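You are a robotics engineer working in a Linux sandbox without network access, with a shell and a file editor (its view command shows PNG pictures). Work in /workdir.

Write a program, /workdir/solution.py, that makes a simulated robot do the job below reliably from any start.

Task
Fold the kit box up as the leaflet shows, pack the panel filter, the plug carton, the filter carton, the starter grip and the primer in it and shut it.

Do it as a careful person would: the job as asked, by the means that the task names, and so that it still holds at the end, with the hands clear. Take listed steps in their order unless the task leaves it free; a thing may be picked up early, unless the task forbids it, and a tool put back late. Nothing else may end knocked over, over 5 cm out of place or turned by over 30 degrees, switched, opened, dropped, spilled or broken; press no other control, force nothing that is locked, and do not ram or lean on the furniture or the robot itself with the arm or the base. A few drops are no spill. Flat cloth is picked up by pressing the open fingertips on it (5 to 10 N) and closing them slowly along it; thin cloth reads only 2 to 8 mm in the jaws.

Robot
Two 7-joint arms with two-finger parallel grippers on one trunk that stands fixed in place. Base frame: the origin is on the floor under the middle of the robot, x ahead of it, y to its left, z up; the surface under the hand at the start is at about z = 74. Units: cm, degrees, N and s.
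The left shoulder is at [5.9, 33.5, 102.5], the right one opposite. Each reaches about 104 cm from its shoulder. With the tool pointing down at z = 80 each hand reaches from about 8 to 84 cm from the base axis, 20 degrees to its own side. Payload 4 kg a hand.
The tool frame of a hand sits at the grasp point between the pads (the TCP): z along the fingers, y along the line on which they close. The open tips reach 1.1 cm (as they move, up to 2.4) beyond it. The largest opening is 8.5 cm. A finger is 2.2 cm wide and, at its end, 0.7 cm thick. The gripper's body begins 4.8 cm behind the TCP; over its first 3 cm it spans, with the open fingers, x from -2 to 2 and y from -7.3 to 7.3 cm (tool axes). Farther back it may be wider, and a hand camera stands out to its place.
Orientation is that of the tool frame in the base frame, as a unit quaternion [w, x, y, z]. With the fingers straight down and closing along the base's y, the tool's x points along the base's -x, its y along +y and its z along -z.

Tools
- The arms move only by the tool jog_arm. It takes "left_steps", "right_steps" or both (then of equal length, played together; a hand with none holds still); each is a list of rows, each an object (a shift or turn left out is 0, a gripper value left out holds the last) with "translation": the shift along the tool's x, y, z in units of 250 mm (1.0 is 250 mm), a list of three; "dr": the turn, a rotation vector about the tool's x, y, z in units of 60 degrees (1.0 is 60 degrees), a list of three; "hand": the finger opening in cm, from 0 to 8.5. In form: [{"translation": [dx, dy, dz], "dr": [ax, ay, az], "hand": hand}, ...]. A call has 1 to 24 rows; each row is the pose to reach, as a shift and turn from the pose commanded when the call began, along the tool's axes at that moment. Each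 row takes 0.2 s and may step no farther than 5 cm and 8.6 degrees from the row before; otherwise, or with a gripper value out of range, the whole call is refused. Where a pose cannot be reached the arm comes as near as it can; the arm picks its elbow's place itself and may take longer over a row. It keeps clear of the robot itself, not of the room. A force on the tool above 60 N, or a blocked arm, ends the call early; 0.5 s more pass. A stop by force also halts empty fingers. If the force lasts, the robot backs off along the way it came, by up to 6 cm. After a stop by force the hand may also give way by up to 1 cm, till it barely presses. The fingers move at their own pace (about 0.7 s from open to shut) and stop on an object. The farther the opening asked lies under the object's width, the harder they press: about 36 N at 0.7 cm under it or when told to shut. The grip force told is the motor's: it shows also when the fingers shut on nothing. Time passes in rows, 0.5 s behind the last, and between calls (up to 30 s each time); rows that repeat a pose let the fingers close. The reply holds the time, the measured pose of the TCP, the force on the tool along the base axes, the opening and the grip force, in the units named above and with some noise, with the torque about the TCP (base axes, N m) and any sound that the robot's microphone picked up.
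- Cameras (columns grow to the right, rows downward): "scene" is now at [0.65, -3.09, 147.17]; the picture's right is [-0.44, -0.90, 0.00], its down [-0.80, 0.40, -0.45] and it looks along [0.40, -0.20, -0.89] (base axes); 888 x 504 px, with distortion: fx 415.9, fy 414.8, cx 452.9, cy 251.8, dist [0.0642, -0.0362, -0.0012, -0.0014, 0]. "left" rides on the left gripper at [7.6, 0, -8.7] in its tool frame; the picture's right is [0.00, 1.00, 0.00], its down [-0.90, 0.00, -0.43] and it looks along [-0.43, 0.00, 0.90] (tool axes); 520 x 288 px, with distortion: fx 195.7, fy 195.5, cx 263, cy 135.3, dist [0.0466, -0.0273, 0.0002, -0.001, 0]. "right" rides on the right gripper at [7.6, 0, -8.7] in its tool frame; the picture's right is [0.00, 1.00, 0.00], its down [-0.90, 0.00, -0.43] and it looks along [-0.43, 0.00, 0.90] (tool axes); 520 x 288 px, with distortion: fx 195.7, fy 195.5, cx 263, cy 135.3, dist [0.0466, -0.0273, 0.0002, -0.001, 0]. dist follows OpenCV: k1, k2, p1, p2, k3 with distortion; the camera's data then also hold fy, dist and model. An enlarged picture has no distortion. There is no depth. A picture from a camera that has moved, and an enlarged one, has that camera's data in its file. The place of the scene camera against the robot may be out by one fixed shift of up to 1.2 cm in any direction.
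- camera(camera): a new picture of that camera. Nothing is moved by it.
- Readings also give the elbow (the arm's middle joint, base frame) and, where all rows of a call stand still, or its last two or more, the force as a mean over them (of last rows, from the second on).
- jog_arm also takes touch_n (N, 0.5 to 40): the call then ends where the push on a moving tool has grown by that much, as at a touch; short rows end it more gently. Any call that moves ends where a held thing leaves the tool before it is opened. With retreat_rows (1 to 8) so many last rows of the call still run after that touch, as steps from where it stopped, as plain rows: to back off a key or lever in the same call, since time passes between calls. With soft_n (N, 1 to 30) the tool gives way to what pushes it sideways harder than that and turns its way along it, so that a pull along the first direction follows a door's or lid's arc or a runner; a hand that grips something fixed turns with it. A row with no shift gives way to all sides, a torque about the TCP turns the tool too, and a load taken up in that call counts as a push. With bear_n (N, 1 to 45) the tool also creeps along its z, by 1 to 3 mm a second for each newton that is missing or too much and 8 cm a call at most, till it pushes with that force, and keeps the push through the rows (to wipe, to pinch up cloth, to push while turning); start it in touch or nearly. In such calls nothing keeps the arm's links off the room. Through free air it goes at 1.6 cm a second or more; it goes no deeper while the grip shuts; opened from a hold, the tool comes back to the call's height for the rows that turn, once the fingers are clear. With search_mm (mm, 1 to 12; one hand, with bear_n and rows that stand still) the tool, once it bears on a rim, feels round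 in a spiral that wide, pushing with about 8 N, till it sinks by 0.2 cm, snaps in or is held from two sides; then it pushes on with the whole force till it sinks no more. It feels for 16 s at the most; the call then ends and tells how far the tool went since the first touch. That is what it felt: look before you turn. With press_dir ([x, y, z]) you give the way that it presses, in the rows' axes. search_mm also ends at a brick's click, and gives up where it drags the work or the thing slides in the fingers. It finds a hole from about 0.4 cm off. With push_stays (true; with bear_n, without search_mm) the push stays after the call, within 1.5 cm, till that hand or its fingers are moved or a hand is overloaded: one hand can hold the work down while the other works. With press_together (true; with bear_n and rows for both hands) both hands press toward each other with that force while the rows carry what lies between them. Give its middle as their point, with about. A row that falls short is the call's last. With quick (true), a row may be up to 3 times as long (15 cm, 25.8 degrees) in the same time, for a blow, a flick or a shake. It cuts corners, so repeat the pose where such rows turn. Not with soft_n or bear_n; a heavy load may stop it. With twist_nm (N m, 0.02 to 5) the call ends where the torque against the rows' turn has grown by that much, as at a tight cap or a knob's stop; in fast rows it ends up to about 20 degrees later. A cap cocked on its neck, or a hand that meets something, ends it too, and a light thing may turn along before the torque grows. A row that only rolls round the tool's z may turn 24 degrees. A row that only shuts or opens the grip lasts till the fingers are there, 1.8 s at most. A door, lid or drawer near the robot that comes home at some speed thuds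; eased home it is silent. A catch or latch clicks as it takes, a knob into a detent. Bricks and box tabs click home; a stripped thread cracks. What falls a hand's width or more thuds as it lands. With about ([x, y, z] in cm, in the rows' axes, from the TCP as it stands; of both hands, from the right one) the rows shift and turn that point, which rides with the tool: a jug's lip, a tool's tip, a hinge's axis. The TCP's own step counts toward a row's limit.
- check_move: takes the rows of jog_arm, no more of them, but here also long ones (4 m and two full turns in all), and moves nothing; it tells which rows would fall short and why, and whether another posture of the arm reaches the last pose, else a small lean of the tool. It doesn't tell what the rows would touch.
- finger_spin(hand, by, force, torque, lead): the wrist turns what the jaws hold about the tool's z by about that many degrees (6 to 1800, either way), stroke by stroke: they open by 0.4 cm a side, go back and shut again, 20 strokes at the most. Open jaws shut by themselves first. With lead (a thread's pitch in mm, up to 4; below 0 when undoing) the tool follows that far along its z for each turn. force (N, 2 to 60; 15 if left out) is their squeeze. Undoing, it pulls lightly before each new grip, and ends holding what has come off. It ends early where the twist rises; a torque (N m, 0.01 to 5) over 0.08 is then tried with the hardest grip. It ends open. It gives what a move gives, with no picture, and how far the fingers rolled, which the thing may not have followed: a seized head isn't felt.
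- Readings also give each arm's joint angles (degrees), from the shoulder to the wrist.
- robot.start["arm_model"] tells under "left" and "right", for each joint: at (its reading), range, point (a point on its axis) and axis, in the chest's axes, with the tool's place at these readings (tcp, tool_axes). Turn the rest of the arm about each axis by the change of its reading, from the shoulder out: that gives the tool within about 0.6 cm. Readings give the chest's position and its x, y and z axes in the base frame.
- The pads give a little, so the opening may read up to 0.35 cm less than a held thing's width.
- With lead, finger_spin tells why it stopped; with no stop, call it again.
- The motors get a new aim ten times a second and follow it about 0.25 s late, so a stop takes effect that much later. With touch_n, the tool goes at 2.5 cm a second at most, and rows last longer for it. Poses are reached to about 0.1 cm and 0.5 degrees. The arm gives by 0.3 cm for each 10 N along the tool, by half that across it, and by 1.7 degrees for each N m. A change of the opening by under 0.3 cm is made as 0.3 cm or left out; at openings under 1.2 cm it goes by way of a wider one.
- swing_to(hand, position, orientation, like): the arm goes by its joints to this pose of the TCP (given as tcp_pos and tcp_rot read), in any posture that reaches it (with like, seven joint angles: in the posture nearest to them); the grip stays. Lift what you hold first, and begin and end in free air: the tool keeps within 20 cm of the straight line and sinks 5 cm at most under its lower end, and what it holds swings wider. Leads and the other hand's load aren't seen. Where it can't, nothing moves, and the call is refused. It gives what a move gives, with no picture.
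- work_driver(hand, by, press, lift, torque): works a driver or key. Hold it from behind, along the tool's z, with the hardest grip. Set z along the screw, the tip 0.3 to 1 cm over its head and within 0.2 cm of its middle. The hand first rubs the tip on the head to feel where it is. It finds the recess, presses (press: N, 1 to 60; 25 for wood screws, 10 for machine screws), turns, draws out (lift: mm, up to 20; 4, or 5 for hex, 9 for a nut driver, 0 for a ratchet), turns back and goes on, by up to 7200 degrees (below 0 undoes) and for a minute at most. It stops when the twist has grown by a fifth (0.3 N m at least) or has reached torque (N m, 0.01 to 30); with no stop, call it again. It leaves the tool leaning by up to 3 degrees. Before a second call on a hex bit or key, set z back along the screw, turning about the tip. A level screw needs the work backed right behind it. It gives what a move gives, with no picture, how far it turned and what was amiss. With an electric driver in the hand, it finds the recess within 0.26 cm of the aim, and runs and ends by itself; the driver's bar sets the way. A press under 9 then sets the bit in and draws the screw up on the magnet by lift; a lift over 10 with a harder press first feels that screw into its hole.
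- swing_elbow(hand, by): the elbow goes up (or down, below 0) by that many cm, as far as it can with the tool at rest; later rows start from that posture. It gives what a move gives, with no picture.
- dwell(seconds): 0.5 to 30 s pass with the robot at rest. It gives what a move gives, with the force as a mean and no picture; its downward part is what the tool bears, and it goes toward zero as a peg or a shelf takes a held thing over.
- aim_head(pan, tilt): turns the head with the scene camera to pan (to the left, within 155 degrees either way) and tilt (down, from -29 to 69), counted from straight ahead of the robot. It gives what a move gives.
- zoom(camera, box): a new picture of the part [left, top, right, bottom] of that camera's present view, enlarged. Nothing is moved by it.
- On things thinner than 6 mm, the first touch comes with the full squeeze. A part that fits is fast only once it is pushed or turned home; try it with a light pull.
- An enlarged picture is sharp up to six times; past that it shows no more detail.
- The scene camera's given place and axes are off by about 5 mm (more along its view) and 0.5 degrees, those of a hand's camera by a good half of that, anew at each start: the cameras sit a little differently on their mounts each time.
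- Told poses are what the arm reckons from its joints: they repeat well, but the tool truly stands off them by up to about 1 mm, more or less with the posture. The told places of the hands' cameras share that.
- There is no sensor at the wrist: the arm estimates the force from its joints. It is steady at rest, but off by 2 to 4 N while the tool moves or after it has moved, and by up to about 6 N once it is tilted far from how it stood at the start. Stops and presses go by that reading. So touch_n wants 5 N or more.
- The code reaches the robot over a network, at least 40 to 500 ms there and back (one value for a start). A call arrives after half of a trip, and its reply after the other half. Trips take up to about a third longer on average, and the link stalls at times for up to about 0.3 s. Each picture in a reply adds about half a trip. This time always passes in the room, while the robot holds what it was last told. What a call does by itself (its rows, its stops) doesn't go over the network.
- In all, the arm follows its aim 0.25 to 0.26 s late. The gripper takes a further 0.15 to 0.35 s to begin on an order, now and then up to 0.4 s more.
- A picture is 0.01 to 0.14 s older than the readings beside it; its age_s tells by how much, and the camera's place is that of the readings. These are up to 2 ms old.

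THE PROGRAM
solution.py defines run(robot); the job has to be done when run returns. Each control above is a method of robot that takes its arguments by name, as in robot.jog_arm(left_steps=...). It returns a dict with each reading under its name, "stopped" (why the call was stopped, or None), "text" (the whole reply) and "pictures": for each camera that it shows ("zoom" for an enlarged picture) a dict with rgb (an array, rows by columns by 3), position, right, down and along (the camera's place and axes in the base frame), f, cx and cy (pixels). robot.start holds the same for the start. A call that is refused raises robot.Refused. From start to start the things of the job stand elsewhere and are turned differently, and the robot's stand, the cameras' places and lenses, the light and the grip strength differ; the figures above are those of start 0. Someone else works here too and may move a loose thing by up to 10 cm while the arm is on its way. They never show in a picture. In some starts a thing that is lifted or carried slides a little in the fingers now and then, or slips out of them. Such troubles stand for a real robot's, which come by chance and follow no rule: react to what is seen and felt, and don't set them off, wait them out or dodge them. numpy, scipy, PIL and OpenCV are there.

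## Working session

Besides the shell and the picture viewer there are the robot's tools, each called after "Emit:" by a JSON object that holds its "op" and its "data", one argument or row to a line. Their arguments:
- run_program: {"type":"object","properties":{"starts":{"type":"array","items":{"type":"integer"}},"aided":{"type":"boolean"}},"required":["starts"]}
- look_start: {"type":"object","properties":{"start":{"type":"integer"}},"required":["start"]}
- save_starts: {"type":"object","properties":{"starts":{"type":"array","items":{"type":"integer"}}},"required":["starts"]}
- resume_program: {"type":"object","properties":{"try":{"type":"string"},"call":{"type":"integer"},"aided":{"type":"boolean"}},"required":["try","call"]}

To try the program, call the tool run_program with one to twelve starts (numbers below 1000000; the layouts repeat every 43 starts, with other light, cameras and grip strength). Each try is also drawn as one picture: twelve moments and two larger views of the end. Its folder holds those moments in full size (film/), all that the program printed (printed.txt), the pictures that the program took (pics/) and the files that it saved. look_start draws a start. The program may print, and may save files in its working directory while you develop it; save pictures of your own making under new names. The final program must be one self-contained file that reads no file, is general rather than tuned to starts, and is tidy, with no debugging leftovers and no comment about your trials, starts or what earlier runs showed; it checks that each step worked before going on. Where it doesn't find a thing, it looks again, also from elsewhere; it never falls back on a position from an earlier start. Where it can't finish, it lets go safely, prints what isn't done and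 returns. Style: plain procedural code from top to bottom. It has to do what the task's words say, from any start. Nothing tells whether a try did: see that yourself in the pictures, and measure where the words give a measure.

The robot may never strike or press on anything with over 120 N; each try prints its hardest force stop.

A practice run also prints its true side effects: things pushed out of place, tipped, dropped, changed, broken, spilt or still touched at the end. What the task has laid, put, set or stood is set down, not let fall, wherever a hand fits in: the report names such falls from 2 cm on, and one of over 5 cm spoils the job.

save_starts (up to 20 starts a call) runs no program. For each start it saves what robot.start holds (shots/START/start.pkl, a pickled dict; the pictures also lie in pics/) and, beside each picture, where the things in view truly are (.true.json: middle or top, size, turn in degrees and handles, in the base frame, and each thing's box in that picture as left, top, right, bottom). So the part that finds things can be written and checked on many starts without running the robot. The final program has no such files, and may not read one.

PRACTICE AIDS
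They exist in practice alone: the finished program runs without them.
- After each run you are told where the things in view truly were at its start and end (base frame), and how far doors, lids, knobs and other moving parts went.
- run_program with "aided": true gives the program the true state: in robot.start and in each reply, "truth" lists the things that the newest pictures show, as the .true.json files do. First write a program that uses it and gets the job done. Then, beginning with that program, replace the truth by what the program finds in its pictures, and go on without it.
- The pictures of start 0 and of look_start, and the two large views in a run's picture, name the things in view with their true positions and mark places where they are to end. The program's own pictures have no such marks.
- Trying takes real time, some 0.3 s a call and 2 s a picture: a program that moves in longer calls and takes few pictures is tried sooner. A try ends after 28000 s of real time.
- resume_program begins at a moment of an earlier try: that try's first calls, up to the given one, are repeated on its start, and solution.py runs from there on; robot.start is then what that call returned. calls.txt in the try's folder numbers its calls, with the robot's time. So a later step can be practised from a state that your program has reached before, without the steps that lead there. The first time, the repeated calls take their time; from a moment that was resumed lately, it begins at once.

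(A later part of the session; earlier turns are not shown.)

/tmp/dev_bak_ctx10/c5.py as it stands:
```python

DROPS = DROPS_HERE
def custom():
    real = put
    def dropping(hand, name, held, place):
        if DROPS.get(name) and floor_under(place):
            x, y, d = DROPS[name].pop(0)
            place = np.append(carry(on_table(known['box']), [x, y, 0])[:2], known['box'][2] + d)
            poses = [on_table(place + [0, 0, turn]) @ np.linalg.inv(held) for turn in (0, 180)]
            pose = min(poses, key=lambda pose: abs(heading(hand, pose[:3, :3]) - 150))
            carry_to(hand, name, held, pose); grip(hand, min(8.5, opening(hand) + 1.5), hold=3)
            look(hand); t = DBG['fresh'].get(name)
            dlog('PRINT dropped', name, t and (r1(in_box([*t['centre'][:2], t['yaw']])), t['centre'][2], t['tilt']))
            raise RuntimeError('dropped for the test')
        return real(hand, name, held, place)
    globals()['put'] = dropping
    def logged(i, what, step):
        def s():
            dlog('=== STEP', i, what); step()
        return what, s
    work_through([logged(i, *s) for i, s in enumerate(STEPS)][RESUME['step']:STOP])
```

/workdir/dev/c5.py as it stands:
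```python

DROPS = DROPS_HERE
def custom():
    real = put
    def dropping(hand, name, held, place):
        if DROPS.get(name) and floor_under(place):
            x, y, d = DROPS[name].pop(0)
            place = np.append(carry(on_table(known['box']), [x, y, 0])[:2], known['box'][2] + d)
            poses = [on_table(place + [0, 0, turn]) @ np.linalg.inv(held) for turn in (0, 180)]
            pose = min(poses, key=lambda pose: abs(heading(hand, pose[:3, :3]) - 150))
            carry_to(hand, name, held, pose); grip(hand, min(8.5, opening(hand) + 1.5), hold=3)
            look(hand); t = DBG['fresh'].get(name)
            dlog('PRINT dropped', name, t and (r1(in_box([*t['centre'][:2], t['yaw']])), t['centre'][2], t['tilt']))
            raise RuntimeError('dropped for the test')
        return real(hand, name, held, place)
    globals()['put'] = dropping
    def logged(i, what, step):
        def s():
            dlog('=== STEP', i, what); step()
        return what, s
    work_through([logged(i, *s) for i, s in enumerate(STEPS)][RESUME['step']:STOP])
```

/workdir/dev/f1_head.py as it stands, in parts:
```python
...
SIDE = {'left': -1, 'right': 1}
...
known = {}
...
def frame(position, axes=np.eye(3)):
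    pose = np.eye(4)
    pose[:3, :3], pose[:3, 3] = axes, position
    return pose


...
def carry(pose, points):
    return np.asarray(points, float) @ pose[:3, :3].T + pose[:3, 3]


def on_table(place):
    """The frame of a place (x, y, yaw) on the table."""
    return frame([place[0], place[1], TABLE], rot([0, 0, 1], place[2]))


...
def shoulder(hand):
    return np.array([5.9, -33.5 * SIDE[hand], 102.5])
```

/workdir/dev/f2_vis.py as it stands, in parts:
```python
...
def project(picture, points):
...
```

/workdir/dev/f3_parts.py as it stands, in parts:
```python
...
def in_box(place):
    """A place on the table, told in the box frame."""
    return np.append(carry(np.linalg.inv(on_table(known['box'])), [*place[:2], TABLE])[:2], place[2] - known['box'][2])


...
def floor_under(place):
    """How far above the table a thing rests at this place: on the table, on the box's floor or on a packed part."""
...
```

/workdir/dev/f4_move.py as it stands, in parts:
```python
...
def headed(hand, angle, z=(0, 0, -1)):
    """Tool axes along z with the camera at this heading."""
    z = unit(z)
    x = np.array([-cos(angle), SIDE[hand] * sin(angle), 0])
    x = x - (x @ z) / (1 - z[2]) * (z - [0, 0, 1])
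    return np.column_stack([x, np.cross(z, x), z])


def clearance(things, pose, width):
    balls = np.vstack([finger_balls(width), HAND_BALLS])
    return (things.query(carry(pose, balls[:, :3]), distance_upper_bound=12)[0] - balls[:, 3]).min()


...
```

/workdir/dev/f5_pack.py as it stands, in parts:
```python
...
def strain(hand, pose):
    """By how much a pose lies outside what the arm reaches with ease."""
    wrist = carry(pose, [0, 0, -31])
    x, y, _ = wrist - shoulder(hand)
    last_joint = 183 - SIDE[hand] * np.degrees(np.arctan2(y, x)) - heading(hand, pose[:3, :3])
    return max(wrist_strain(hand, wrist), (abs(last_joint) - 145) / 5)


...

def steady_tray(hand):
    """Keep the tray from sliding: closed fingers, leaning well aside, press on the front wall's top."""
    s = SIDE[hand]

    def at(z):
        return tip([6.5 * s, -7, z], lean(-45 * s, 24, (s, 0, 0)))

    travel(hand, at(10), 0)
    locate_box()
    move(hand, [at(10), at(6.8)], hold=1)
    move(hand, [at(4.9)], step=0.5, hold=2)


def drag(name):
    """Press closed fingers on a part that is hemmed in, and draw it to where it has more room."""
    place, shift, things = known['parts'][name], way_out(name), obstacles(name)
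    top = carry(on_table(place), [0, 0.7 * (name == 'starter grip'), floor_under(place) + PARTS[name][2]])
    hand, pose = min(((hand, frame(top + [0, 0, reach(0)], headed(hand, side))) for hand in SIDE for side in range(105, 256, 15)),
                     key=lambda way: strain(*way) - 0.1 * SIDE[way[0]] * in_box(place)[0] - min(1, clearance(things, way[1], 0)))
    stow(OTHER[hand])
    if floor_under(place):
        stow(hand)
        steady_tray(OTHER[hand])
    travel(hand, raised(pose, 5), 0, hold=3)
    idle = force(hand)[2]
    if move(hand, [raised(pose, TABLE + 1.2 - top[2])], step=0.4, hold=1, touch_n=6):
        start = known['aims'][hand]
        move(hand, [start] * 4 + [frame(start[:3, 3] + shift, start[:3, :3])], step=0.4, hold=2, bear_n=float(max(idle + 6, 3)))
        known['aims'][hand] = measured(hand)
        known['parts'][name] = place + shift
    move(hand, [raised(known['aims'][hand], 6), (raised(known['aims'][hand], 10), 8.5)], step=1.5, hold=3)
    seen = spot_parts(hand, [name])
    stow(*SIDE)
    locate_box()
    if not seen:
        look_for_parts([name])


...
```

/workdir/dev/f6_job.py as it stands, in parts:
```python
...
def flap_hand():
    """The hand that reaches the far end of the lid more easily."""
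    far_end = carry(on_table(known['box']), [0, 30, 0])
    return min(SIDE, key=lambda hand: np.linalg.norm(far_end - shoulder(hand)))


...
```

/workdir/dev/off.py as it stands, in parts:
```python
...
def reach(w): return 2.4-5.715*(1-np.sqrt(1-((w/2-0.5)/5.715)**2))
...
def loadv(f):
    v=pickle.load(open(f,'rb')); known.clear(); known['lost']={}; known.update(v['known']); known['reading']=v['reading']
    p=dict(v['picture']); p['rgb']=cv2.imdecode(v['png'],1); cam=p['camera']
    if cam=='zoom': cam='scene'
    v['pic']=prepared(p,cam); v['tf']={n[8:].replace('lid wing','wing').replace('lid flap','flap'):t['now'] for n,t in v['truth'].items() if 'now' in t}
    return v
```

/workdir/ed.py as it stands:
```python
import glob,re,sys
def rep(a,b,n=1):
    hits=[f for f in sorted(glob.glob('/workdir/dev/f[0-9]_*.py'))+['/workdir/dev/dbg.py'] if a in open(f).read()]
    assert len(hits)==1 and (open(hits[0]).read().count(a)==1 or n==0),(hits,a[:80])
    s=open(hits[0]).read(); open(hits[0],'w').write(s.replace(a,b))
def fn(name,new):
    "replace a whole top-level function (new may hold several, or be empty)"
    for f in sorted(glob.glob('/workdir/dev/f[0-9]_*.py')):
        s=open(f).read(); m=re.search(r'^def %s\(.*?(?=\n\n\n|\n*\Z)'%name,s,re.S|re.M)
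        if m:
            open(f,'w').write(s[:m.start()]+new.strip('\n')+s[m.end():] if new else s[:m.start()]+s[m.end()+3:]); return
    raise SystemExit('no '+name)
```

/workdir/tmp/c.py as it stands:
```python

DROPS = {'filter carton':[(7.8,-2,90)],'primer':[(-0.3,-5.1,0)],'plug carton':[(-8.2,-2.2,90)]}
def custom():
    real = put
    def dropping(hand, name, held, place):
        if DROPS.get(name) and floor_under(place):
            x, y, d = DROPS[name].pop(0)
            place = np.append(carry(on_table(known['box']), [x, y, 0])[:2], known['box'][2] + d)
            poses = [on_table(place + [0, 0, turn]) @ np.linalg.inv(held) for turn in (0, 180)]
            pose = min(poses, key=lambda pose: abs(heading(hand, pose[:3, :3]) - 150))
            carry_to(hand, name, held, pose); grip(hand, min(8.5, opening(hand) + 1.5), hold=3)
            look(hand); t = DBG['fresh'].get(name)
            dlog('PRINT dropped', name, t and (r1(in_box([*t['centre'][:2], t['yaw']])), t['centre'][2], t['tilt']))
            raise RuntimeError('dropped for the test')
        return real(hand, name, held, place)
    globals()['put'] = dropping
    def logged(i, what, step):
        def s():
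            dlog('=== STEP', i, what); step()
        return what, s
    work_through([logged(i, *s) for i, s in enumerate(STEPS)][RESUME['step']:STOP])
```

View /workdir/runs/076_start50/film.png

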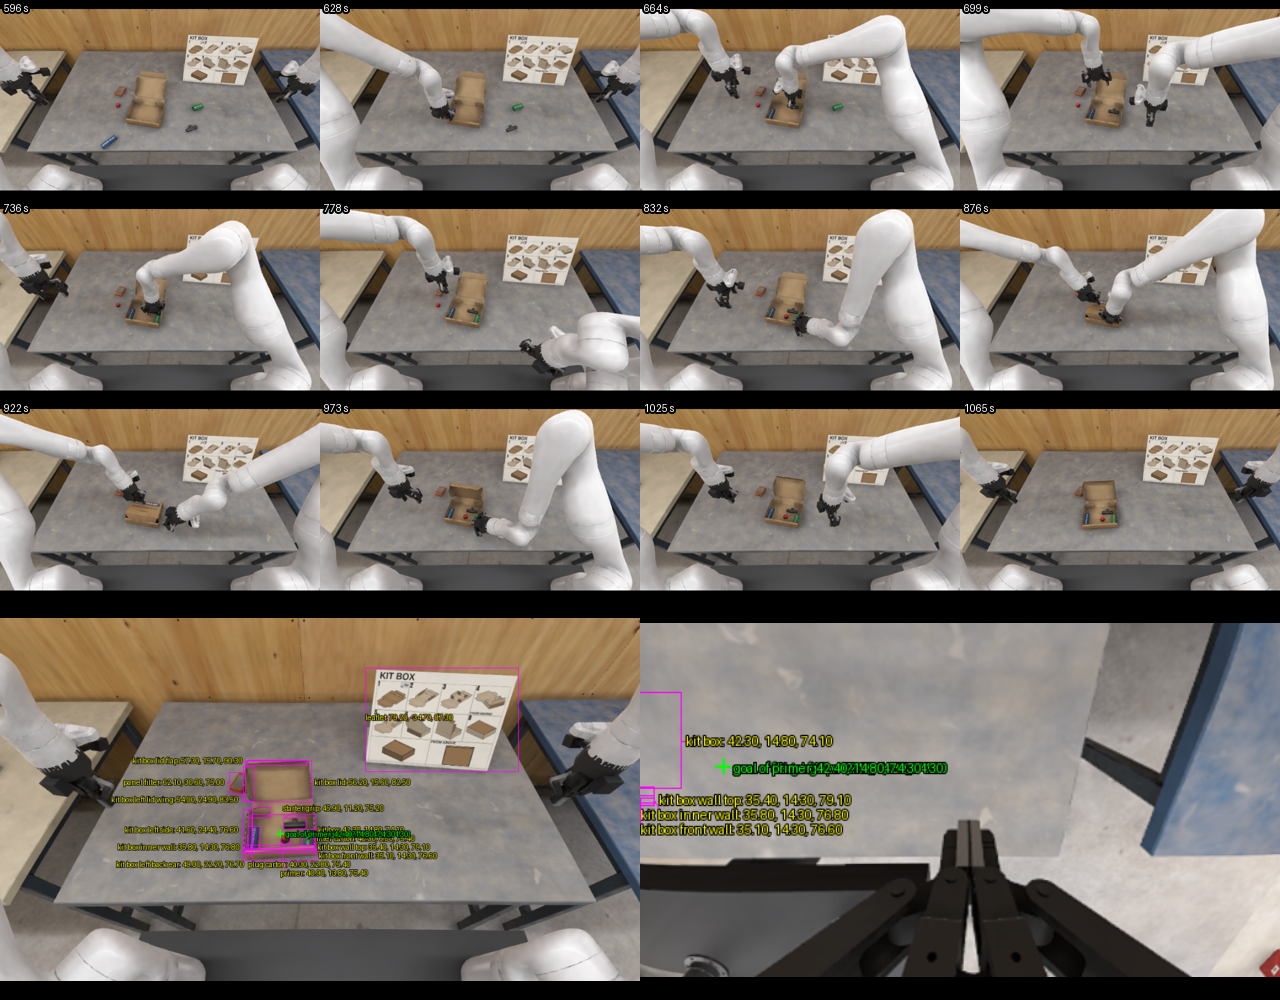

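```bash
cd /workdir; ./lg 075 305 421 | cut -c1-230 | grep -v LOC; echo; sed -n '308,322p;378,386p' runs/075_start50/calls.txt | cut -c1-100; echo; sed -n '308,322p;378,386p' runs/076_start50/calls.txt | cut -c1-100; sed -n '/^def measure_lid/,/^def let_go/p' dev/f6_job.py
```

```text
305 === STEP 7 pack the plug carton
306 GRASP plug carton ('left', [28, 29.9, 77.3], 133, [-0.18, 0.19, -0.97], 2.2, 4)
307    . pick/travel l[-14.9, -19.3, 10.2] F[0, -1, -0] w8.53/0
308 GRASP plug carton ('left', [27.7, 29.8, 77.3], 132, [-0.17, 0.19, -0.97], 2.2, 4)
309    . pick/travel l[-15, -19.6, 9.1] F[0, -1, 0] w3.97/0
310    . pack/pick l[-14.9, -19.7, 6] F[0, -1, -1] w3.97/0
311    . pack/pick l[-14.9, -19.7, 1.1] F[0, -0, -0] w3.97/0
312    . pick/grip l[-15, -19.7, 1] F[0, -0, 0] w2.19/6
313    . pack/pick l[-14.9, -19.8, 3.8] F[1, -1, -2] w2.19/7
314 HELD plug carton True [0.1, 0, -0.1] 0
316   TXT stopped in row 8 (left hand): the held thing left the tool; the commanded pose is now the measured one
316    . dropping/carry_to l[-11.2, -10, 7.1] F[1, -2, -1] w1.97/0
316 PRINT Trouble on the way to pack the plug carton: the plug carton slipped out of the hand.
317    . let_go/grip l[-11.2, -9.9, 7.2] F[1, -1, -1] w3.97/0
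318    . stow/park l[-39.8, -10.4, 18.8] F[-1, 0, -0] w3.97/0
319    . stow/park r[64.5, 8.8, 18.6] F[-0, 0, -0] w0/31
319 === STEP 7 pack the plug carton
321    . stow/park l[-39.9, -10.3, 18.8] F[-0, 1, -1] w3.97/0 r[64.4, 8.7, 18.6] F[0, 0, 0] w0/31
322 GRASP plug carton ('left', [32.3, 27.4, 77.1], 143, [0, 0, -1], 2.2, 4)
323    . pick/travel l[-13, -14.3, 10.1] F[0, -0, -1] w8.53/0
324 GRASP plug carton ('left', [32, 27.3, 77.1], 143, [0, 0, -1], 2.2, 4)
325    . pick/travel l[-13, -14.5, 8.9] F[1, 0, -1] w4.05/0
326    . pack/pick l[-12.9, -14.7, 5.6] F[-0, 0, -0] w4.05/0
327    . pack/pick l[-12.9, -14.6, 0.9] F[-0, 1, -0] w4.05/0
328    . pick/grip l[-12.9, -14.6, 0.7] F[-0, 1, -0] w2.19/8
329    . pack/pick l[-13, -14.6, 3.6] F[-1, -1, -2] w2.19/9
330 HELD plug carton True [0.1, -0, 0] 0
332    . put/carry_to l[-4.1, 3.7, 6.7] F[0, -1, -1] w2.19/9
333    . dropping/put l[-4.1, 3.6, 3.9] F[0, 0, -2] w2.19/8
334    . dropping/put l[-4.1, 3.6, 1] F[-0, -0, 3] w2.19/8
335    . put/grip l[-4.1, 3.6, 1] F[0, 0, -1] w2.92/0
336    . dropping/put l[-4, 3.7, 13.3] F[1, -1, 0] w8.53/0
338    . pack/park l[-24.1, -6, 17] F[0, -1, -2] w8.53/0
338 PACKED plug carton True [-4, 3.6, 179.4]
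338 === STEP 8 pack the starter grip
339 GRASP starter grip ('right', [35.3, -14.2, 77], 68, [0, 0, -1], 3.2, 5)
340    . pick/travel r[27.3, -3.8, 10] F[0, 0, 0] w8.53/0
341 GRASP starter grip ('right', [35.4, -14.3, 77], 68, [0, 0, -1], 3.2, 5)
342    . pick/travel r[27.5, -3.8, 9] F[-1, 0, -0] w5.05/0
343    . pack/pick r[27.4, -3.8, 5.8] F[-1, -1, 1] w5.05/0
344    . pack/pick r[27.4, -3.8, 1] F[-1, -0, 0] w5.05/0
345    . pick/grip r[27.4, -3.8, 0.7] F[-1, -0, 0] w3.21/18
346    . pack/pick r[27.4, -3.7, 3.7] F[-0, -1, -1] w3.21/18
347 HELD starter grip True [-0.1, -0, 0.1] 0
349    . put/carry_to r[4.2, 3.2, 6.9] F[-1, -0, -1] w3.21/18
350    . dropping/put r[4.2, 3.2, 4.1] F[-2, -0, -1] w3.21/18
351    . dropping/put r[4.2, 3.1, 1] F[-2, -1, 2] w3.21/18
352    . put/grip r[4.2, 3.1, 1.1] F[-2, -1, 0] w3.92/0
353    . dropping/put r[4.2, 3.1, 13.4] F[-1, 1, 0] w8.48/0
355    . pack/park r[24, -6, 16.9] F[-1, -1, 0] w8.48/0
355 PACKED starter grip True [4.3, 3.2, 180.4]
355 === STEP 9 pack the panel filter
356 GRASP panel filter ('left', [62.2, 30.6, 76.8], 161, [0, 0, -1], 4.8, 6.6)
357    . pick/travel l[-21.5, 14.5, 9.7] F[-0, -1, -0] w8.53/0
358 GRASP panel filter ('left', [62, 30.5, 76.8], 162, [0, 0, -1], 4.8, 6.6)
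359    . pick/travel l[-21.5, 14.4, 9.1] F[0, -0, -0] w6.59/0
360    . pack/pick l[-21.6, 14.4, 5.9] F[1, -1, -1] w6.59/0
361    . pack/pick l[-21.4, 14.3, 1.1] F[2, -1, -1] w6.59/0
362    . pick/grip l[-21.4, 14.3, 0.7] F[1, -1, -1] w4.81/18
363    . pack/pick l[-21.5, 14.3, 3.6] F[1, 0, -1] w4.81/18
364 HELD panel filter True [-0, -0, -0] 0
366    . put/carry_to l[-4.5, -1.6, 6.9] F[1, 0, -1] w4.81/18
367    . dropping/put l[-4.5, -1.6, 4] F[0, 0, -0] w4.81/18
368    . dropping/put l[-4.5, -1.6, 1] F[-1, 1, -0] w4.81/18
369    . put/grip l[-4.5, -1.6, 1.1] F[-1, 1, 0] w5.51/0
370    . dropping/put l[-4.5, -1.6, 13.2] F[1, 1, -2] w8.53/0
372    . pack/park l[-23.9, -6, 17.1] F[1, 0, -0] w8.53/0
372 PACKED panel filter True [-4.5, -1.6, 270]
372 === STEP 10 pack the filter carton
373 GRASP filter carton ('right', [49, -20, 77], 71, [0, 0, -1], 3, 4.8)
374    . pick/travel r[30.6, 10.8, 10.1] F[-1, -0, 1] w8.48/0
375 GRASP filter carton ('right', [49, -20.1, 77], 71, [0, 0, -1], 3, 4.8)
376    . pick/travel r[30.6, 10.7, 8.9] F[-1, 0, 1] w4.81/0
377    . pack/pick r[30.5, 10.5, 5.7] F[-0, -1, 2] w4.81/0
378    . pack/pick r[30.6, 10.6, 0.8] F[0, -0, 0] w4.81/0
379    . pick/grip r[30.6, 10.6, 0.7] F[0, -1, 1] w2.97/5
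380    . pack/pick r[30.6, 10.6, 3.6] F[-1, -1, 0] w2.97/6
381 HELD filter carton True [-0.1, -0.1, 0] 0
383   TXT stopped in row 15 (right hand): the held thing left the tool; the commanded pose is now the measured one
383    . dropping/carry_to r[17.1, 0.7, 6.4] F[-1, -1, -0] w2.81/0
383 PRINT Trouble on the way to pack the filter carton: the filter carton slipped out of the hand.
384    . let_go/grip r[17.1, 0.7, 6.7] F[-0, -1, 0] w4.81/0
385    . stow/park l[-39.8, -10.4, 20] F[0, -0, -1] w8.53/0
386    . stow/park r[64.4, 8.7, 18.9] F[-1, -1, 1] w4.81/0
386 === STEP 10 pack the filter carton
388    . stow/park l[-39.8, -10.4, 20] F[1, -1, -1] w8.53/0 r[64.4, 8.8, 18.9] F[-2, -0, -0] w4.81/0
389 GRASP filter carton ('right', [42.1, -8.9, 77], 121, [0, 0, -1], 3, 4.8)
390    . pick/travel r[20.8, 2, 9.8] F[-0, -0, -0] w8.48/0
391 GRASP filter carton ('right', [42, -9, 77], 121, [0, 0, -1], 3, 4.8)
392    . pick/travel r[21.1, 1.9, 8.9] F[-1, -1, -0] w4.81/0
393    . pack/pick r[21, 1.8, 5.7] F[-0, -1, 1] w4.81/0
394    . pack/pick r[21.1, 1.8, 0.9] F[-1, 0, -0] w4.81/0
395    . pick/grip r[21.1, 1.8, 0.7] F[-1, 0, -0] w2.97/6
396    . pack/pick r[21, 1.8, 3.6] F[-2, -0, 0] w2.97/5
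397 HELD filter carton True [0.2, 0, 0] 0
399    . put/carry_to r[5.3, -2.1, 6.8] F[-0, -1, -0] w2.97/6
400    . dropping/put r[5.3, -2.1, 4] F[-2, 0, 0] w2.97/5
401    . dropping/put r[5.3, -2, 1] F[-1, -1, 5] w2.97/6
402    . put/grip r[5.3, -2.1, 1] F[-2, -1, 1] w3.65/0
403    . dropping/put r[5.4, -2.1, 13.3] F[-0, -0, 0] w8.53/0
405    . pack/park r[24.1, -6.1, 16.9] F[-1, -0, 0] w8.53/0
405 PACKED filter carton True [5.3, -2.1, 269.8]
405 === STEP 11 pack the primer
406 GRASP primer ('left', [51.1, 30.2, 76.9], 181, [0, 0, -1], 2.3, 4.1)
407    . pick/travel l[-19.2, 3.6, 10] F[1, 1, -0] w8.53/0
408 GRASP primer ('left', [51, 30.2, 76.9], 181, [0, 0, -1], 2.3, 4.1)
409    . pick/travel l[-19.2, 3.7, 8.7] F[1, 0, -1] w4.13/0
410    . pack/pick l[-19.2, 3.6, 5.5] F[0, 0, -1] w4.13/0
411    . pack/pick l[-19.2, 3.6, 0.8] F[1, 0, 1] w4.13/0
412    . pick/grip l[-19.2, 3.6, 0.6] F[1, 0, 1] w2.24/6
413    . pack/pick l[-19.2, 3.7, 3.5] F[-0, 0, -1] w2.24/7
414 HELD primer True [0, -0, 0.1] 0
416    . dropping/carry_to l[-0.3, -5.1, 6.8] F[1, 1, -0] w2.24/7
417    . dropping/grip l[-0.3, -5.1, 6.9] F[1, 1, -0] w3.81/0
418 PRINT dropped primer ([-0.3, -2.3, 209.4], 75.4, 153)
418 PRINT Trouble on the way to pack the primer: dropped for the test.
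419    . stow/park l[-40, -10.5, 18.7] F[2, 1, -0] w3.81/0
420    . stow/park r[64.4, 8.8, 20.2] F[-1, -1, 2] w8.53/0
421 === STEP 11 pack the primer

308 601.3 s camera
309 603.3 s jog_arm
310 604.2 s jog_arm
311 607.0 s jog_arm
312 608.8 s jog_arm
313 610.2 s jog_arm
314 610.2 s camera
315 610.3 s zoom
316 612.6 s jog_arm
317 614.2 s jog_arm
318 616.9 s jog_arm
319 618.5 s jog_arm
320 618.6 s zoom
321 620.4 s jog_arm
322 620.4 s camera
378 712.8 s jog_arm
379 714.3 s jog_arm
380 715.7 s jog_arm
381 715.8 s camera
382 715.9 s zoom
383 719.6 s jog_arm
384 720.9 s jog_arm
385 723.1 s jog_arm
386 726.9 s jog_arm

308 601.3 s camera
309 603.3 s jog_arm
310 604.2 s jog_arm
311 607.0 s jog_arm
312 608.8 s jog_arm
313 610.2 s jog_arm
314 610.2 s camera
315 610.3 s zoom
316 613.7 s jog_arm
317 615.1 s jog_arm
318 617.9 s jog_arm
319 619.4 s jog_arm
320 619.5 s zoom
321 621.3 s jog_arm
322 621.3 s camera
378 710.4 s jog_arm
379 711.9 s jog_arm
380 713.3 s jog_arm
381 713.4 s camera
382 713.5 s zoom
383 718.8 s jog_arm
384 720.2 s jog_arm
385 722.3 s jog_arm
386 725.3 s jog_arm
def measure_lid(hand):
    """Look from the side how the back wall, the lid and the flap stand. Tells whether the lid is shut."""
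    from_side = look_from_side(hand, 0)
    stands = [{'back wall': wall, 'lid': lid} for wall in range(20, 91, 5) for lid in range(0, 97, 6)]
    lid = fit_folds([from_side, look_closer(box_points(14))], 'lid', stands)
    wall = known['folds']['back wall']
    from_above = locate_box()
    stands = [{'back wall': min(90, wall + i), 'lid': lid + k} for i in range(-6, 13, 3) for k in range(-12, 19, 3)]
    if fit_folds([from_side], 'lid', stands) + known['folds']['back wall'] >= 174:
        return True
    fold_angle([from_side, from_above], 'flap', 0, 100)
    return False


def shut_lid():
    """One hand swings the lid over while the other steadies the tray; then they tuck the flap in and press the lid home."""
    pusher = flap_hand()
    tucker, s = OTHER[pusher], SIDE[pusher]
    park(*SIDE)
    locate_box()

    def pushing(point, x=0.0):
        return tip([x * s, point[0] + 1.1, point[1]], lean(-25 * s))

    def swinging(angle):
        if angle <= 90:
            return pushing(on_lid(angle, 0, 13.26) - [0, 2])
        return pushing(on_lid(90, angle - 90, np.interp(angle, [115, 145], [11, 8.5])) + [0, 0.25])

    def tucking(lid, flap, dy=0.0, dz=0.0):
        y, z = on_flap(lid, flap)
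        return tip([-4 * s, y - 1.1 + dy, z + 0.15 + dz], lean(15 * s))

    def bracing(y, z):
        return tip([0, y, z], lean(), 7), 7

    steady_tray(tucker)
    first = min(known['folds']['back wall'] + known['folds'].get('lid', 0), 140) - 6
    if first < 95:
        _, back, top = carry(np.linalg.inv(on_table(known['box'])), box_points()).max(0) + 2
        travel(pusher, pushing([min(back, 20), top], 18), 0)
        move(pusher, [pushing([back, top], 6), pushing([back, on_lid(first, 0, 13.26)[1] - 1.5]), swinging(first)])
    else:
        travel(pusher, swinging(first - 5), 0)
    angles = [*np.arange(first, 90, 6), 90, *range(95, 141, 5), 146]
    move(pusher, [swinging(angle) for angle in angles if angle >= first], step=1.2, hold=2)
    known['folds'].update({'back wall': 90, 'lid': 56, 'left back ear': 90, 'right back ear': 90})
    move(tucker, [raised(known['aims'][tucker], 1.6)], step=0.5)
    move(tucker, [tip([-13 * s, -9, 11], lean(30 * s, 0, (-s, 0, 0)))])
    move(pusher, [swinging(150)], step=1, hold=2)
    known['folds']['lid'] = 58
    locate_box()
    travel(tucker, tip([-14 * s, -9, 16], lean(15 * s)), height=15)
    move(tucker, [tucking(60, 46, dz=3)])
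    move(tucker, [tucking(60, 46), tucking(62, 52)], step=0.6, hold=1)
    move(pusher, [raised(known['aims'][pusher], 5), bracing(9.5, 14), bracing(9.5, 2.5)])
    move(pusher, [bracing(8.4, 2.5)], step=0.5, hold=1)
    for lid, flap in ((63, 75), (64, 90), (66, 102), (66, 115), (70, 114), (74, 112), (78, 110)):
        move(tucker, [tucking(lid, flap)], step=0.4, hold=2)
    move(tucker, [tucking(78, 110, dz=-1.1)], step=0.4, hold=2)
    move(pusher, [bracing(9.5, 2.5), bracing(9.5, 9), (pushing([4.9, 11], 3), 0), pushing(on_lid(90, 78, 7.5) + [0, 2.25], 3)])
    move(pusher, [pushing(on_lid(90, 79, 7.5) + [0, 0.15], 3)], step=0.4, hold=1)
    move(tucker, [tucking(78, 110, dz=0.1), tucking(78, 110, -2.2, 0.2)], step=0.4, hold=1)
    move(pusher, [pushing(on_lid(90, 90, 7.5) - [0, 0.15], 3)], step=0.4, hold=3)
    move(pusher, [raised(known['aims'][pusher], 2.5)], step=0.4)
    known['folds'].update({'lid': 90, 'flap': 90, 'left wing': 90, 'right wing': 90})
    park(*SIDE)
    if not measure_lid(tucker):
        raise RuntimeError('the lid does not stay shut')


# ---------------------------------------------------------------- the job

def let_go():
```

```bash
cd /workdir; ./lg 064 | grep -E "STEP 11|PRINT|start" | cut -c1-160; ls -d runs/064*; grep "STEP 11" runs/064_start50/log.txt
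```

```text
267 PRINT The kit box is folded, packed and shut.
267 PRINT end t=594
runs/064_start47
runs/064_start50
```

```bash
cd /workdir; for d in runs/0[5-7]*_start*; do l=$(grep -h "STEP 11" $d/log.txt 2>/dev/null| head -1 | cut -c1-40); [ -n "$l" ] && echo "$d $l $(grep -c 'Trouble' $d/log.txt) $(grep -m1 -o '^RESUME=..n.:[0-9]*' $d/solution.py)"; done | tail -30
```

```text
runs/050_start11 326 === STEP 11 pack the primer t=596 1 
runs/050_start9 368 === STEP 11 pack the primer t=756 2 
runs/051_start12 335 === STEP 11 pack the primer t=724 2 
runs/051_start19 314 === STEP 11 pack the primer t=581 0 
runs/052_start1 327 === STEP 11 pack the primer t=663 0 
runs/052_start16 357 === STEP 11 pack the primer t=748 1 
runs/052_start5 313 === STEP 11 pack the primer t=647 0 
runs/052_start7 362 === STEP 11 pack the primer t=763 5 
runs/057_start10 327 === STEP 11 pack the primer t=616 0 
runs/057_start14 364 === STEP 11 pack the primer t=692 2 
runs/057_start15 398 === STEP 11 pack the primer t=786 3 
runs/057_start18 346 === STEP 11 pack the primer t=699 1 
runs/057_start2 330 === STEP 11 pack the primer t=648 0 
runs/057_start7 376 === STEP 11 pack the primer t=811 2 
runs/057_start8 333 === STEP 11 pack the primer t=653 0 
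runs/062_start15 357 === STEP 11 pack the primer t=712 1 
runs/062_start17 339 === STEP 11 pack the primer t=660 0 
runs/062_start43 328 === STEP 11 pack the primer t=623 0 
runs/062_start47 361 === STEP 11 pack the primer t=781 1 
runs/062_start50 366 === STEP 11 pack the primer t=701 1 
runs/066_start57 366 === STEP 11 pack the primer t=711 0 RESUME={'n':307
runs/070_start47 512 === STEP 11 pack the primer 5 RESUME={'n':477
runs/071_start47 529 === STEP 11 pack the primer t=1122 0 RESUME={'n':529
runs/075_start50 405 === STEP 11 pack the primer 7 RESUME={'n':305
runs/076_start50 421 === STEP 11 pack the primer t=787 4 RESUME={'n':421
```

```bash
cd /workdir; sed "s/DROPS_HERE/{'primer':[(-0.3,-5.1,0),(-14,-3,0),(8,-5.1,0)]}/" dev/c5.py > tmp/c.py; ./mk from=062_start43:328:11 tries=7 with=tmp/c.py
```

```text
(no output)
```

Emit:
{"op": "resume_program", "data": {
  "try": "runs/062_start43",
  "call": 328,
  "aided": true
}}

```text
start 43: the program ran to its end; ended at 709 s after 43 calls; force stops 0; side effects: primer was let fall 5 cm into its place; picture: runs/077_start43/film.png
truly, at the start (base frame, cm): kit box middle [55.0, -4.2, 74.1], turned -86.0 degrees; panel filter middle [71.6, 16.7, 75.0], turned -123.0 degrees; kit box inside top [55.1, -4.2, 74.3], turned -86.0 degrees; plug carton middle [31.6, 13.5, 75.1], turned -118.0 degrees; filter carton middle [60.3, -26.2, 75.1], turned -30.0 degrees; starter grip middle [36.2, -39.3, 74.9], turned 13.0 degrees; primer middle [56.4, 20.5, 75.1], turned -22.0 degrees; kit box left side middle [54.2, 7.9, 74.1], turned to 0.0 degrees (shut 90.0, open 0.0); kit box left front ear middle [44.5, 7.3, 74.1], turned to -0.0 degrees (shut 90.0, open 0.0); kit box left back ear middle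 [63.8, 8.5, 74.1], turned to 0.0 degrees (shut 90.0, open 0.0); kit box right front ear middle [46.0, -16.8, 74.1], turned to -0.0 degrees (shut 90.0, open 0.0); kit box right side middle [55.7, -16.3, 74.1], turned to 0.0 degrees (shut 90.0, open 0.0); kit box right back ear middle [65.2, -15.7, 74.1], turned to 0.0 degrees (shut 90.0, open 0.0); kit box front wall middle [45.3, -4.8, 74.1], turned to -0.0 degrees (shut 90.0, open 0.0); kit box wall top middle [42.6, -4.9, 74.1], turned to -0.0 degrees (shut 90.0, open 0.0); kit box left lid wing middle [73.3, 8.0, 74.1], turned to 0.0 degrees (shut 90.0, open 0.0)
truly, at the end (base frame, cm): kit box middle [44.1, -3.9, 74.1], turned -100.0 degrees; panel filter middle [43.2, 0.9, 75.3], turned -10.0 degrees; kit box inside top [44.2, -4.0, 74.3], turned -100.0 degrees; plug carton middle [48.4, -0.7, 75.4], turned -100.0 degrees; filter carton middle [41.2, -8.8, 75.4], turned -11.0 degrees; starter grip middle [46.4, -8.8, 75.2], turned 80.0 degrees; primer middle [45.0, -3.5, 76.0], turned -109.0 degrees; kit box right lid wing middle [58.0, -15.8, 82.5], turned to 88.8 degrees (shut 90.0, open 0.0); kit box right side middle [42.4, -13.5, 76.6], turned to 88.7 degrees (shut 90.0, open 0.0)
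truly, parts that move: kit box left side turns from 90 (shut) to 0 (open) degrees: 0 at the start, 0 to 149.7 on the way, 88.5 at the end; kit box left front ear turns from 90 (shut) to 0 (open) degrees: -0 at the start, -36.8 to 156.6 on the way, 89.6 at the end; kit box left back ear turns from 90 (shut) to 0 (open) degrees: 0 at the start, -36.7 to 156 on the way, 83.5 at the end; kit box right front ear turns from 90 (shut) to 0 (open) degrees: -0 at the start, -34.5 to 156.2 on the way, 89.6 at the end; kit box right side turns from 90 (shut) to 0 (open) degrees: 0 at the start, 0 to 149.1 on the way, 88.7 at the end; kit box right back ear turns from 90 (shut) to 0 (open) degrees: 0 at the start, -34.5 to 157 on the way, 83.8 at the end; kit box front wall turns from 90 (shut) to 0 (open) degrees: -0 at the start, -0 to 92.2 on the way, 89.7 at the end; kit box wall top turns from 90 (shut) to 0 (open) degrees: -0 at the start, -0 to 79.5 on the way, 74.3 at the end
342 Trouble on the way to pack the primer: dropped for the test.
351 Trouble on the way to pack the primer: a pose is out of reach.
357 Trouble on the way to pack the primer: a pose is out of reach.
363 Trouble on the way to pack the primer: a pose is out of reach.
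369 Trouble on the way to pack the primer: a pose is out of reach.
371 Not done: pack the primer; shut the lid.
371 end t=709
```

```bash
cd /workdir; ./lg 077 | grep -v LOC | cut -c1-200
```

```text
328 === STEP 11 pack the primer
329 GRASP primer ('left', [56.3, 20.4, 76.9], 183, [0, 0, -1], 2.3, 4.1)
331 GRASP primer ('left', [56.3, 20.3, 76.9], 181, [0, 0, -1], 2.3, 4.1)
338 HELD primer True [0.2, -0, 0.1] 0
342 PRINT dropped primer ([-0.7, 0.9, -8.8], 76, 54)
342 PRINT Trouble on the way to pack the primer: dropped for the test.
345 === STEP 11 pack the primer
348 PART primer scene err 0.79 0 tilt 54
348 GRASP primer None
348 GRASP primer None
348 DRAG primer [-0.9, 1.6, 98.1] -> [1, -2.4, 98.1]
351   TXT right hand out of reach, approached as far as the arm can: row 16 (row 16: joint 4 at its end (1 is at the shoulder); short by 2.2 cm and 7 degrees)
351 PRINT Trouble on the way to pack the primer: a pose is out of reach.
353 === STEP 11 pack the primer
354 GRASP primer None
354 GRASP primer None
354 DRAG primer [-0.9, 1.6, 98.2] -> [1.1, -2.4, 98.2]
357   TXT right hand out of reach, approached as far as the arm can: row 11 (row 11: joint 4 at its end (1 is at the shoulder); short by 1.2 cm and 3 degrees)
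357 PRINT Trouble on the way to pack the primer: a pose is out of reach.
359 === STEP 11 pack the primer
360 GRASP primer None
360 GRASP primer None
360 DRAG primer [-0.9, 1.6, 98.2] -> [1.1, -2.4, 98.2]
363   TXT right hand out of reach, approached as far as the arm can: row 14 (row 14: joint 4 at its end (1 is at the shoulder); short by 1.2 cm and 3 degrees)
363 PRINT Trouble on the way to pack the primer: a pose is out of reach.
365 === STEP 11 pack the primer
366 GRASP primer None
366 GRASP primer None
366 DRAG primer [-0.9, 1.6, 98.1] -> [1.1, -2.4, 98.1]
369   TXT right hand out of reach, approached as far as the arm can: row 11 (row 11: joint 4 at its end (1 is at the shoulder); short by 1.7 cm and 4 degrees)
369 PRINT Trouble on the way to pack the primer: a pose is out of reach.
371 PRINT Not done: pack the primer; shut the lid.
371 PRINT end t=709
```

```bash
cd /workdir; grep -n "def flap_hand" -A12 dev/f6_job.py; grep -n "def leader" -A12 dev/f6_job.py; cat dev/f4_move.py
```

```text
405:def flap_hand():
406-    """The hand that reaches the far end of the lid more easily."""
407-    far_end = carry(on_table(known['box']), [0, 30, 0])
408-    return min(SIDE, key=lambda hand: np.linalg.norm(far_end - shoulder(hand)))
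409-
410-
411-def fold_back_wall():
412-    if not known['folds'].get('tipped'):
413-        make_room('lid')
414-    holder = flap_hand()
415-    hold(holder, 20, against=(0, -1))
416-    for _ in range(3):
417-        tip_tray(OTHER[holder])


# ---------------------------------------------------------------- moving the hands

def note(reply):
    if 'left_tcp_pos' in reply:
        known['reading'] = reply
        known['clicks'] += sum(line.count('click') for line in reply['text'].splitlines() if line.startswith('heard'))
    return reply


def measured(hand):
    w, x, y, z = known['reading'][hand + '_tcp_rot']
    return frame(known['reading'][hand + '_tcp_pos'], Rotation.from_quat([x, y, z, w]).as_matrix())


def opening(hand):
    return float(np.clip(known['reading'][hand + '_grip_width'], 0, 8.5))


def squeeze(hand):
    return known['reading'][hand + '_finger_force']


def force(hand):
    """The force on a hand, along the box's axes."""
    return on_table(known['box'])[:3, :3].T @ known['reading'][hand + '_contact_force']


def fingertip(hand):
    """Where the middle between a hand's fingertips is, in the box frame."""
    return carry(np.linalg.inv(on_table(known['box'])) @ measured(hand), [0, 0, reach(opening(hand))])


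def lean(right=0.0, back=0.0, camera=(0, 1, 0)):
    """Tool axes that point down and by these angles towards +X and +Y, with the camera on the given side."""
    z = unit([sin(right) / cos(right), sin(back) / cos(back), -1])
    x = unit(camera - z * (z @ camera))
    return np.column_stack([x, np.cross(z, x), z])


def tip(point, axes, width=0.0, place=None):
    """The TCP's pose that puts the fingertips at a point of the box frame (or of another place's frame)."""
    return on_table(known['box'] if place is None else place) @ frame(point - axes[:, 2] * reach(width), axes)


def rows_between(starts, goals, step, turn):
    """Poses from the starts to the goals, equally many for each hand and none too far from the last."""
    shifts = {hand: goals[hand][:3, 3] - starts[hand][:3, 3] for hand in goals}
    turns = {hand: Rotation.from_matrix(starts[hand][:3, :3].T @ goals[hand][:3, :3]).as_rotvec() for hand in goals}
    count = max(int(np.ceil(max(np.linalg.norm(shifts[hand]) / step, np.degrees(np.linalg.norm(turns[hand])) / turn,
                                0.5) - 1e-6)) for hand in goals)
    return [{hand: frame(starts[hand][:3, 3] + shifts[hand] * t,
                         starts[hand][:3, :3] @ Rotation.from_rotvec(turns[hand] * t).as_matrix()) for hand in goals}
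            for t in np.arange(1, count + 1) / count]


def jog_row(start, pose, width):
    change = np.linalg.inv(start) @ pose
    row = {'translation': (change[:3, 3] / 25).tolist(),
           'dr': (Rotation.from_matrix(change[:3, :3]).as_rotvec(degrees=True) / 60).tolist()}
    return row if width is None else {**row, 'hand': float(width)}


def move_both(paths, step=3.0, turn=8.0, hold=0, **options):
    """Move hands along their paths: lists of poses or of (pose, opening). Tells whether a touch ended it."""
    aims = known['aims']
    rows, last = [], dict(aims)
    for i in range(max(len(path) for path in paths.values())):
        stops = {hand: path[min(i, len(path) - 1)] for hand, path in paths.items()}
        stops = {hand: stop if isinstance(stop, tuple) else (stop, None) for hand, stop in stops.items()}
        goals = {hand: stop[0] for hand, stop in stops.items()}
        rows += [{hand: (row[hand], stops[hand][1]) for hand in row} for row in rows_between(last, goals, step, turn)]
        last = goals
    rows += rows[-1:] * hold
    for first in range(0, len(rows), 24):
        batch = rows[first:first + 24]
        steps = {hand + '_steps': [jog_row(aims[hand], *row[hand]) for row in batch] for hand in paths}
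        reply = note(known['robot'].jog_arm(**steps, **options))
        aims.update({hand: batch[-1][hand][0] for hand in paths})
        if reply['stopped'] or 'out of reach' in reply['text']:
            resting = {hand: [aims[hand]] for hand in SIDE
                       if reply['stopped'] and hand not in paths and hand not in known['holding']}
            aims.update({hand: measured(hand) for hand in (*paths, *resting)})
            lost = re.search(r'row (\d+).*left the tool', reply['text'])
            if lost and not known['carried']:
                # Only card has slid off a finger: the other hand presses again, and the move goes on.
                if resting:
                    move_both(resting, step=0.6, hold=1)
                rest = rows[min(first + int(lost[1]), len(rows) - 1):]
                return move_both({hand: [row[hand] for row in rest] for hand in paths}, step, turn, **options)
            if lost or (reply['stopped'] and 'touch_n' in options):
                return True
            raise RuntimeError(reply['stopped'] or 'a pose is out of reach')
    return False


def move(hand, path, **options):
    return move_both({hand: path}, **options)


def grip(hand, width, hold=1):
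    move(hand, [(known['aims'][hand], width)], hold=hold)


def heading(hand, axes):
    """The camera's side in the base frame: 0 towards the robot, 90 inward, 180 away, 270 outward."""
    x = axes[:, 0] - axes[2, 0] / (axes[2, 2] - 1) * (axes[:, 2] - [0, 0, 1])
    return (SIDE[hand] * (180 - np.degrees(np.arctan2(x[1], x[0]))) + 35) % 360 - 35


def headed(hand, angle, z=(0, 0, -1)):
    """Tool axes along z with the camera at this heading."""
    z = unit(z)
    x = np.array([-cos(angle), SIDE[hand] * sin(angle), 0])
    x = x - (x @ z) / (1 - z[2]) * (z - [0, 0, 1])
    return np.column_stack([x, np.cross(z, x), z])


def clearance(things, pose, width):
    balls = np.vstack([finger_balls(width), HAND_BALLS])
    return (things.query(carry(pose, balls[:, :3]), distance_upper_bound=12)[0] - balls[:, 3]).min()


def off_leaflet(poses):
    """The first of these poses in which a hand keeps well off the leaflet, else the one that keeps farthest off."""
    leaflet = cKDTree(known['leaflet'])
    return max(poses, key=lambda pose: min(6, clearance(leaflet, pose, 8.5)))


def headroom(pose, things):
    """How far a hand in this pose has to rise to pass over these points."""
    balls = np.vstack([finger_balls(0), finger_balls(8.5), HAND_BALLS])
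    centres, radii = carry(pose, balls[:, :3]), balls[:, 3:] + 1.5
    below = cdist(centres[:, :2], things[:, :2]) < radii
    return np.max(below * (things[:, 2] + radii - centres[:, 2:]), initial=0)


def flight(hand, goal, height=9):
    """A path up to at least this height above the table, across and over the box, and down to the goal.

    The hand turns the way that does not wind the wrist up, at the end that is farther from the leaflet.
    """
    start = known['aims'][hand]
    ends = np.array([[*pose[:2, 3], max(pose[2, 3], TABLE + height)] for pose in (start, goal)])
    first, last = (heading(hand, pose[:3, :3]) for pose in (start, goal))
    room = cKDTree(known['leaflet']).query(ends)[0]
    turning = [0, 1] if room.min() > 18 else [0.5, 1] if room[0] < room[1] else [0, 0.5]
    count = max(2, int(np.linalg.norm(ends[1] - ends[0]) / 4) + 1, int(abs(last - first) / 7.5) + 1)
    path = []
    for t in np.arange(count + 1) / count:
        u = np.interp(t, turning, [0, 1])
        path.append(frame(between(*ends, t), headed(hand, between(first, last, u), between(start[:3, 2], goal[:3, 2], u))))
    things = box_points()[::2] if 'box' in known else np.zeros((0, 3))
    rises = maximum_filter1d([headroom(pose, things) for pose in path], 3)
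    return [raised(pose, rise) for pose, rise in zip(path, rises)] + [goal]


def travel(hand, goal, width=None, height=9, hold=1):
    """Take a hand through free air to a pose; later moves are reckoned from where it has truly come to rest."""
    path = flight(hand, goal, height)
    move(hand, path[:1] + [(pose, width) for pose in path[1:]], step=4.5, hold=hold)
    known['aims'][hand] = measured(hand)


def beside_box(hand):
    axes = headed(hand, np.clip(heading(hand, known['aims'][hand][:3, :3]), 90, 250))
    place = carry(on_table(known['box']), [SIDE[hand] * 24, -6, 18])
    return off_leaflet([frame(place - [nearer, 0, 0], axes) for nearer in range(0, 21, 4)])


def beside_table(hand):
    axes = headed(hand, np.clip(heading(hand, known['aims'][hand][:3, :3]), 90, 180))
    return off_leaflet([frame([x, -53 * SIDE[hand], TABLE + 21], axes) for x in (41, 37, 33)])


def unwind(hand):
    """Swing an arm beside the table into its usual posture: elbow up and a little out, wrist mid-way."""
    pose = frame([38, -53 * SIDE[hand], TABLE + 26], headed(hand, 135))
    x, y, z, w = Rotation.from_matrix(pose[:3, :3]).as_quat()
    note(known['robot'].swing_to(hand=hand, position=pose[:3, 3].tolist(), orientation=[w, x, y, z], like=USUAL_JOINTS))
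    known['aims'][hand] = measured(hand)


def park(*hands, where=beside_box):
    """Lift these hands off the work and take them out of the way and out of the picture."""
    move_both({hand: flight(hand, where(hand), 11) for hand in hands}, step=4.5, hold=1)
    for hand in hands:
        known['aims'][hand] = measured(hand)
        known['holding'].discard(hand)


def stow(*hands):
    """Park these hands beside the table, and bring an arm that has got twisted back to its usual posture."""
    park(*hands, where=beside_table)
    for hand in hands:
        joints = known['reading'][hand + '_joint angles']
        if abs(joints[2] - USUAL_JOINTS[2]) > 35 or abs(joints[4]) > 60 or joints[5] < 15:
            unwind(hand)


def lower(hand, goal):
    """Go down the last stretch to a pose that should be free; stop and rise again if it is not."""
    start = known['aims'][hand]
    if move(hand, [goal], step=0.5, hold=1, touch_n=9):
        move(hand, [start])
        raise RuntimeError('something is in the way of the %s hand' % hand)
```

```bash
cd /workdir; ls runs/077_start43/*parts.pkl; python3 - <<'E'
exec(open('/workdir/dev/off.py').read())
ims=[]
for f in sorted(glob.glob('runs/077_start43/v*_parts.pkl'))[-1:]:
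    v=loadv(f); p=v['pic']
    u=project(p,np.array([[45.0,-3.5,76]]))[0]
    x,y=int(u[0]),int(u[1]); 
    im=np.pad(p['rgb'][...,::-1],((80,80),(80,80),(0,0)))
    ims.append(cv2.resize(im[y+20:y+140,x+10:x+150],(700,600),interpolation=cv2.INTER_CUBIC))
cv2.imwrite('tmp/o.png',np.hstack(ims))
E
```

```text
runs/077_start43/v331_2_parts.pkl
runs/077_start43/v348_5_parts.pkl
```

View /workdir/tmp/o.png

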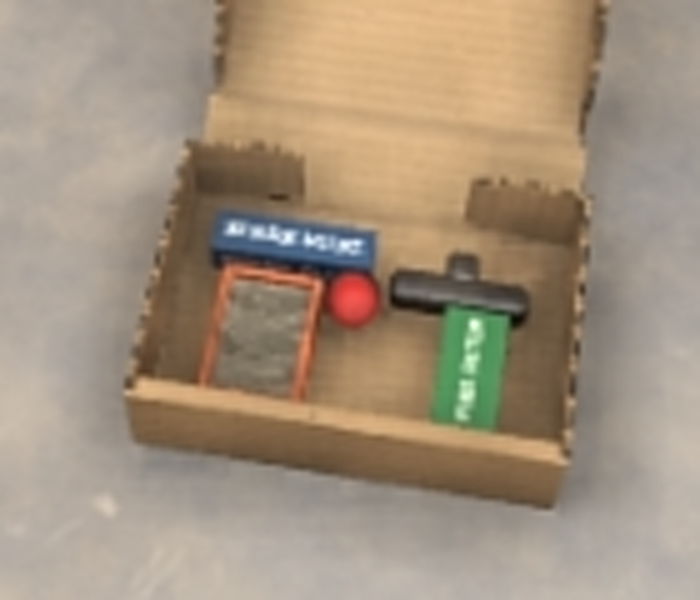

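```bash
cd /workdir; python3 - <<'E'
from ed import *
fn('flap_hand','')
rep('''def steady_tray(hand):''','''def flap_hand():
    """The hand that reaches the far end of the lid more easily. The other one reaches the front wall."""
    far_end = carry(on_table(known['box']), [0, 30, 0])
    return min(SIDE, key=lambda hand: np.linalg.norm(far_end - shoulder(hand)))


def steady_tray(hand):''')
rep('''    hand, pose = min(((hand, frame(top + [0, 0, reach(0)], headed(hand, side))) for hand in SIDE for side in range(105, 256, 15)),
                     key=lambda way: strain(*way) - 0.1 * SIDE[way[0]] * in_box(place)[0] - min(1, clearance(things, way[1], 0)))
''','''    ways = [(hand, frame(top + [0, 0, reach(0)], headed(hand, side)))
            for hand in ([flap_hand()] if floor_under(place) else SIDE) for side in range(105, 256, 15)]
    hand, pose = min(ways, key=lambda way: strain(*way) - 0.1 * SIDE[way[0]] * in_box(place)[0]
                     - min(1, clearance(things, way[1], 0)))
''')
E
grep -n "^def fold_back_wall" -B4 dev/f6_job.py; ./mk from=062_start43:328:11 tries=7 with=tmp/c.py; grep -n "TRIES" dev/dbg.py
```

```text
401-    known['folds']['tipped'] = False
402-    park(hand)
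403-
404-
405:def fold_back_wall():
7:TRIES = 4
78:            if DBG['tries'][i] > TRIES: raise SystemExit
```

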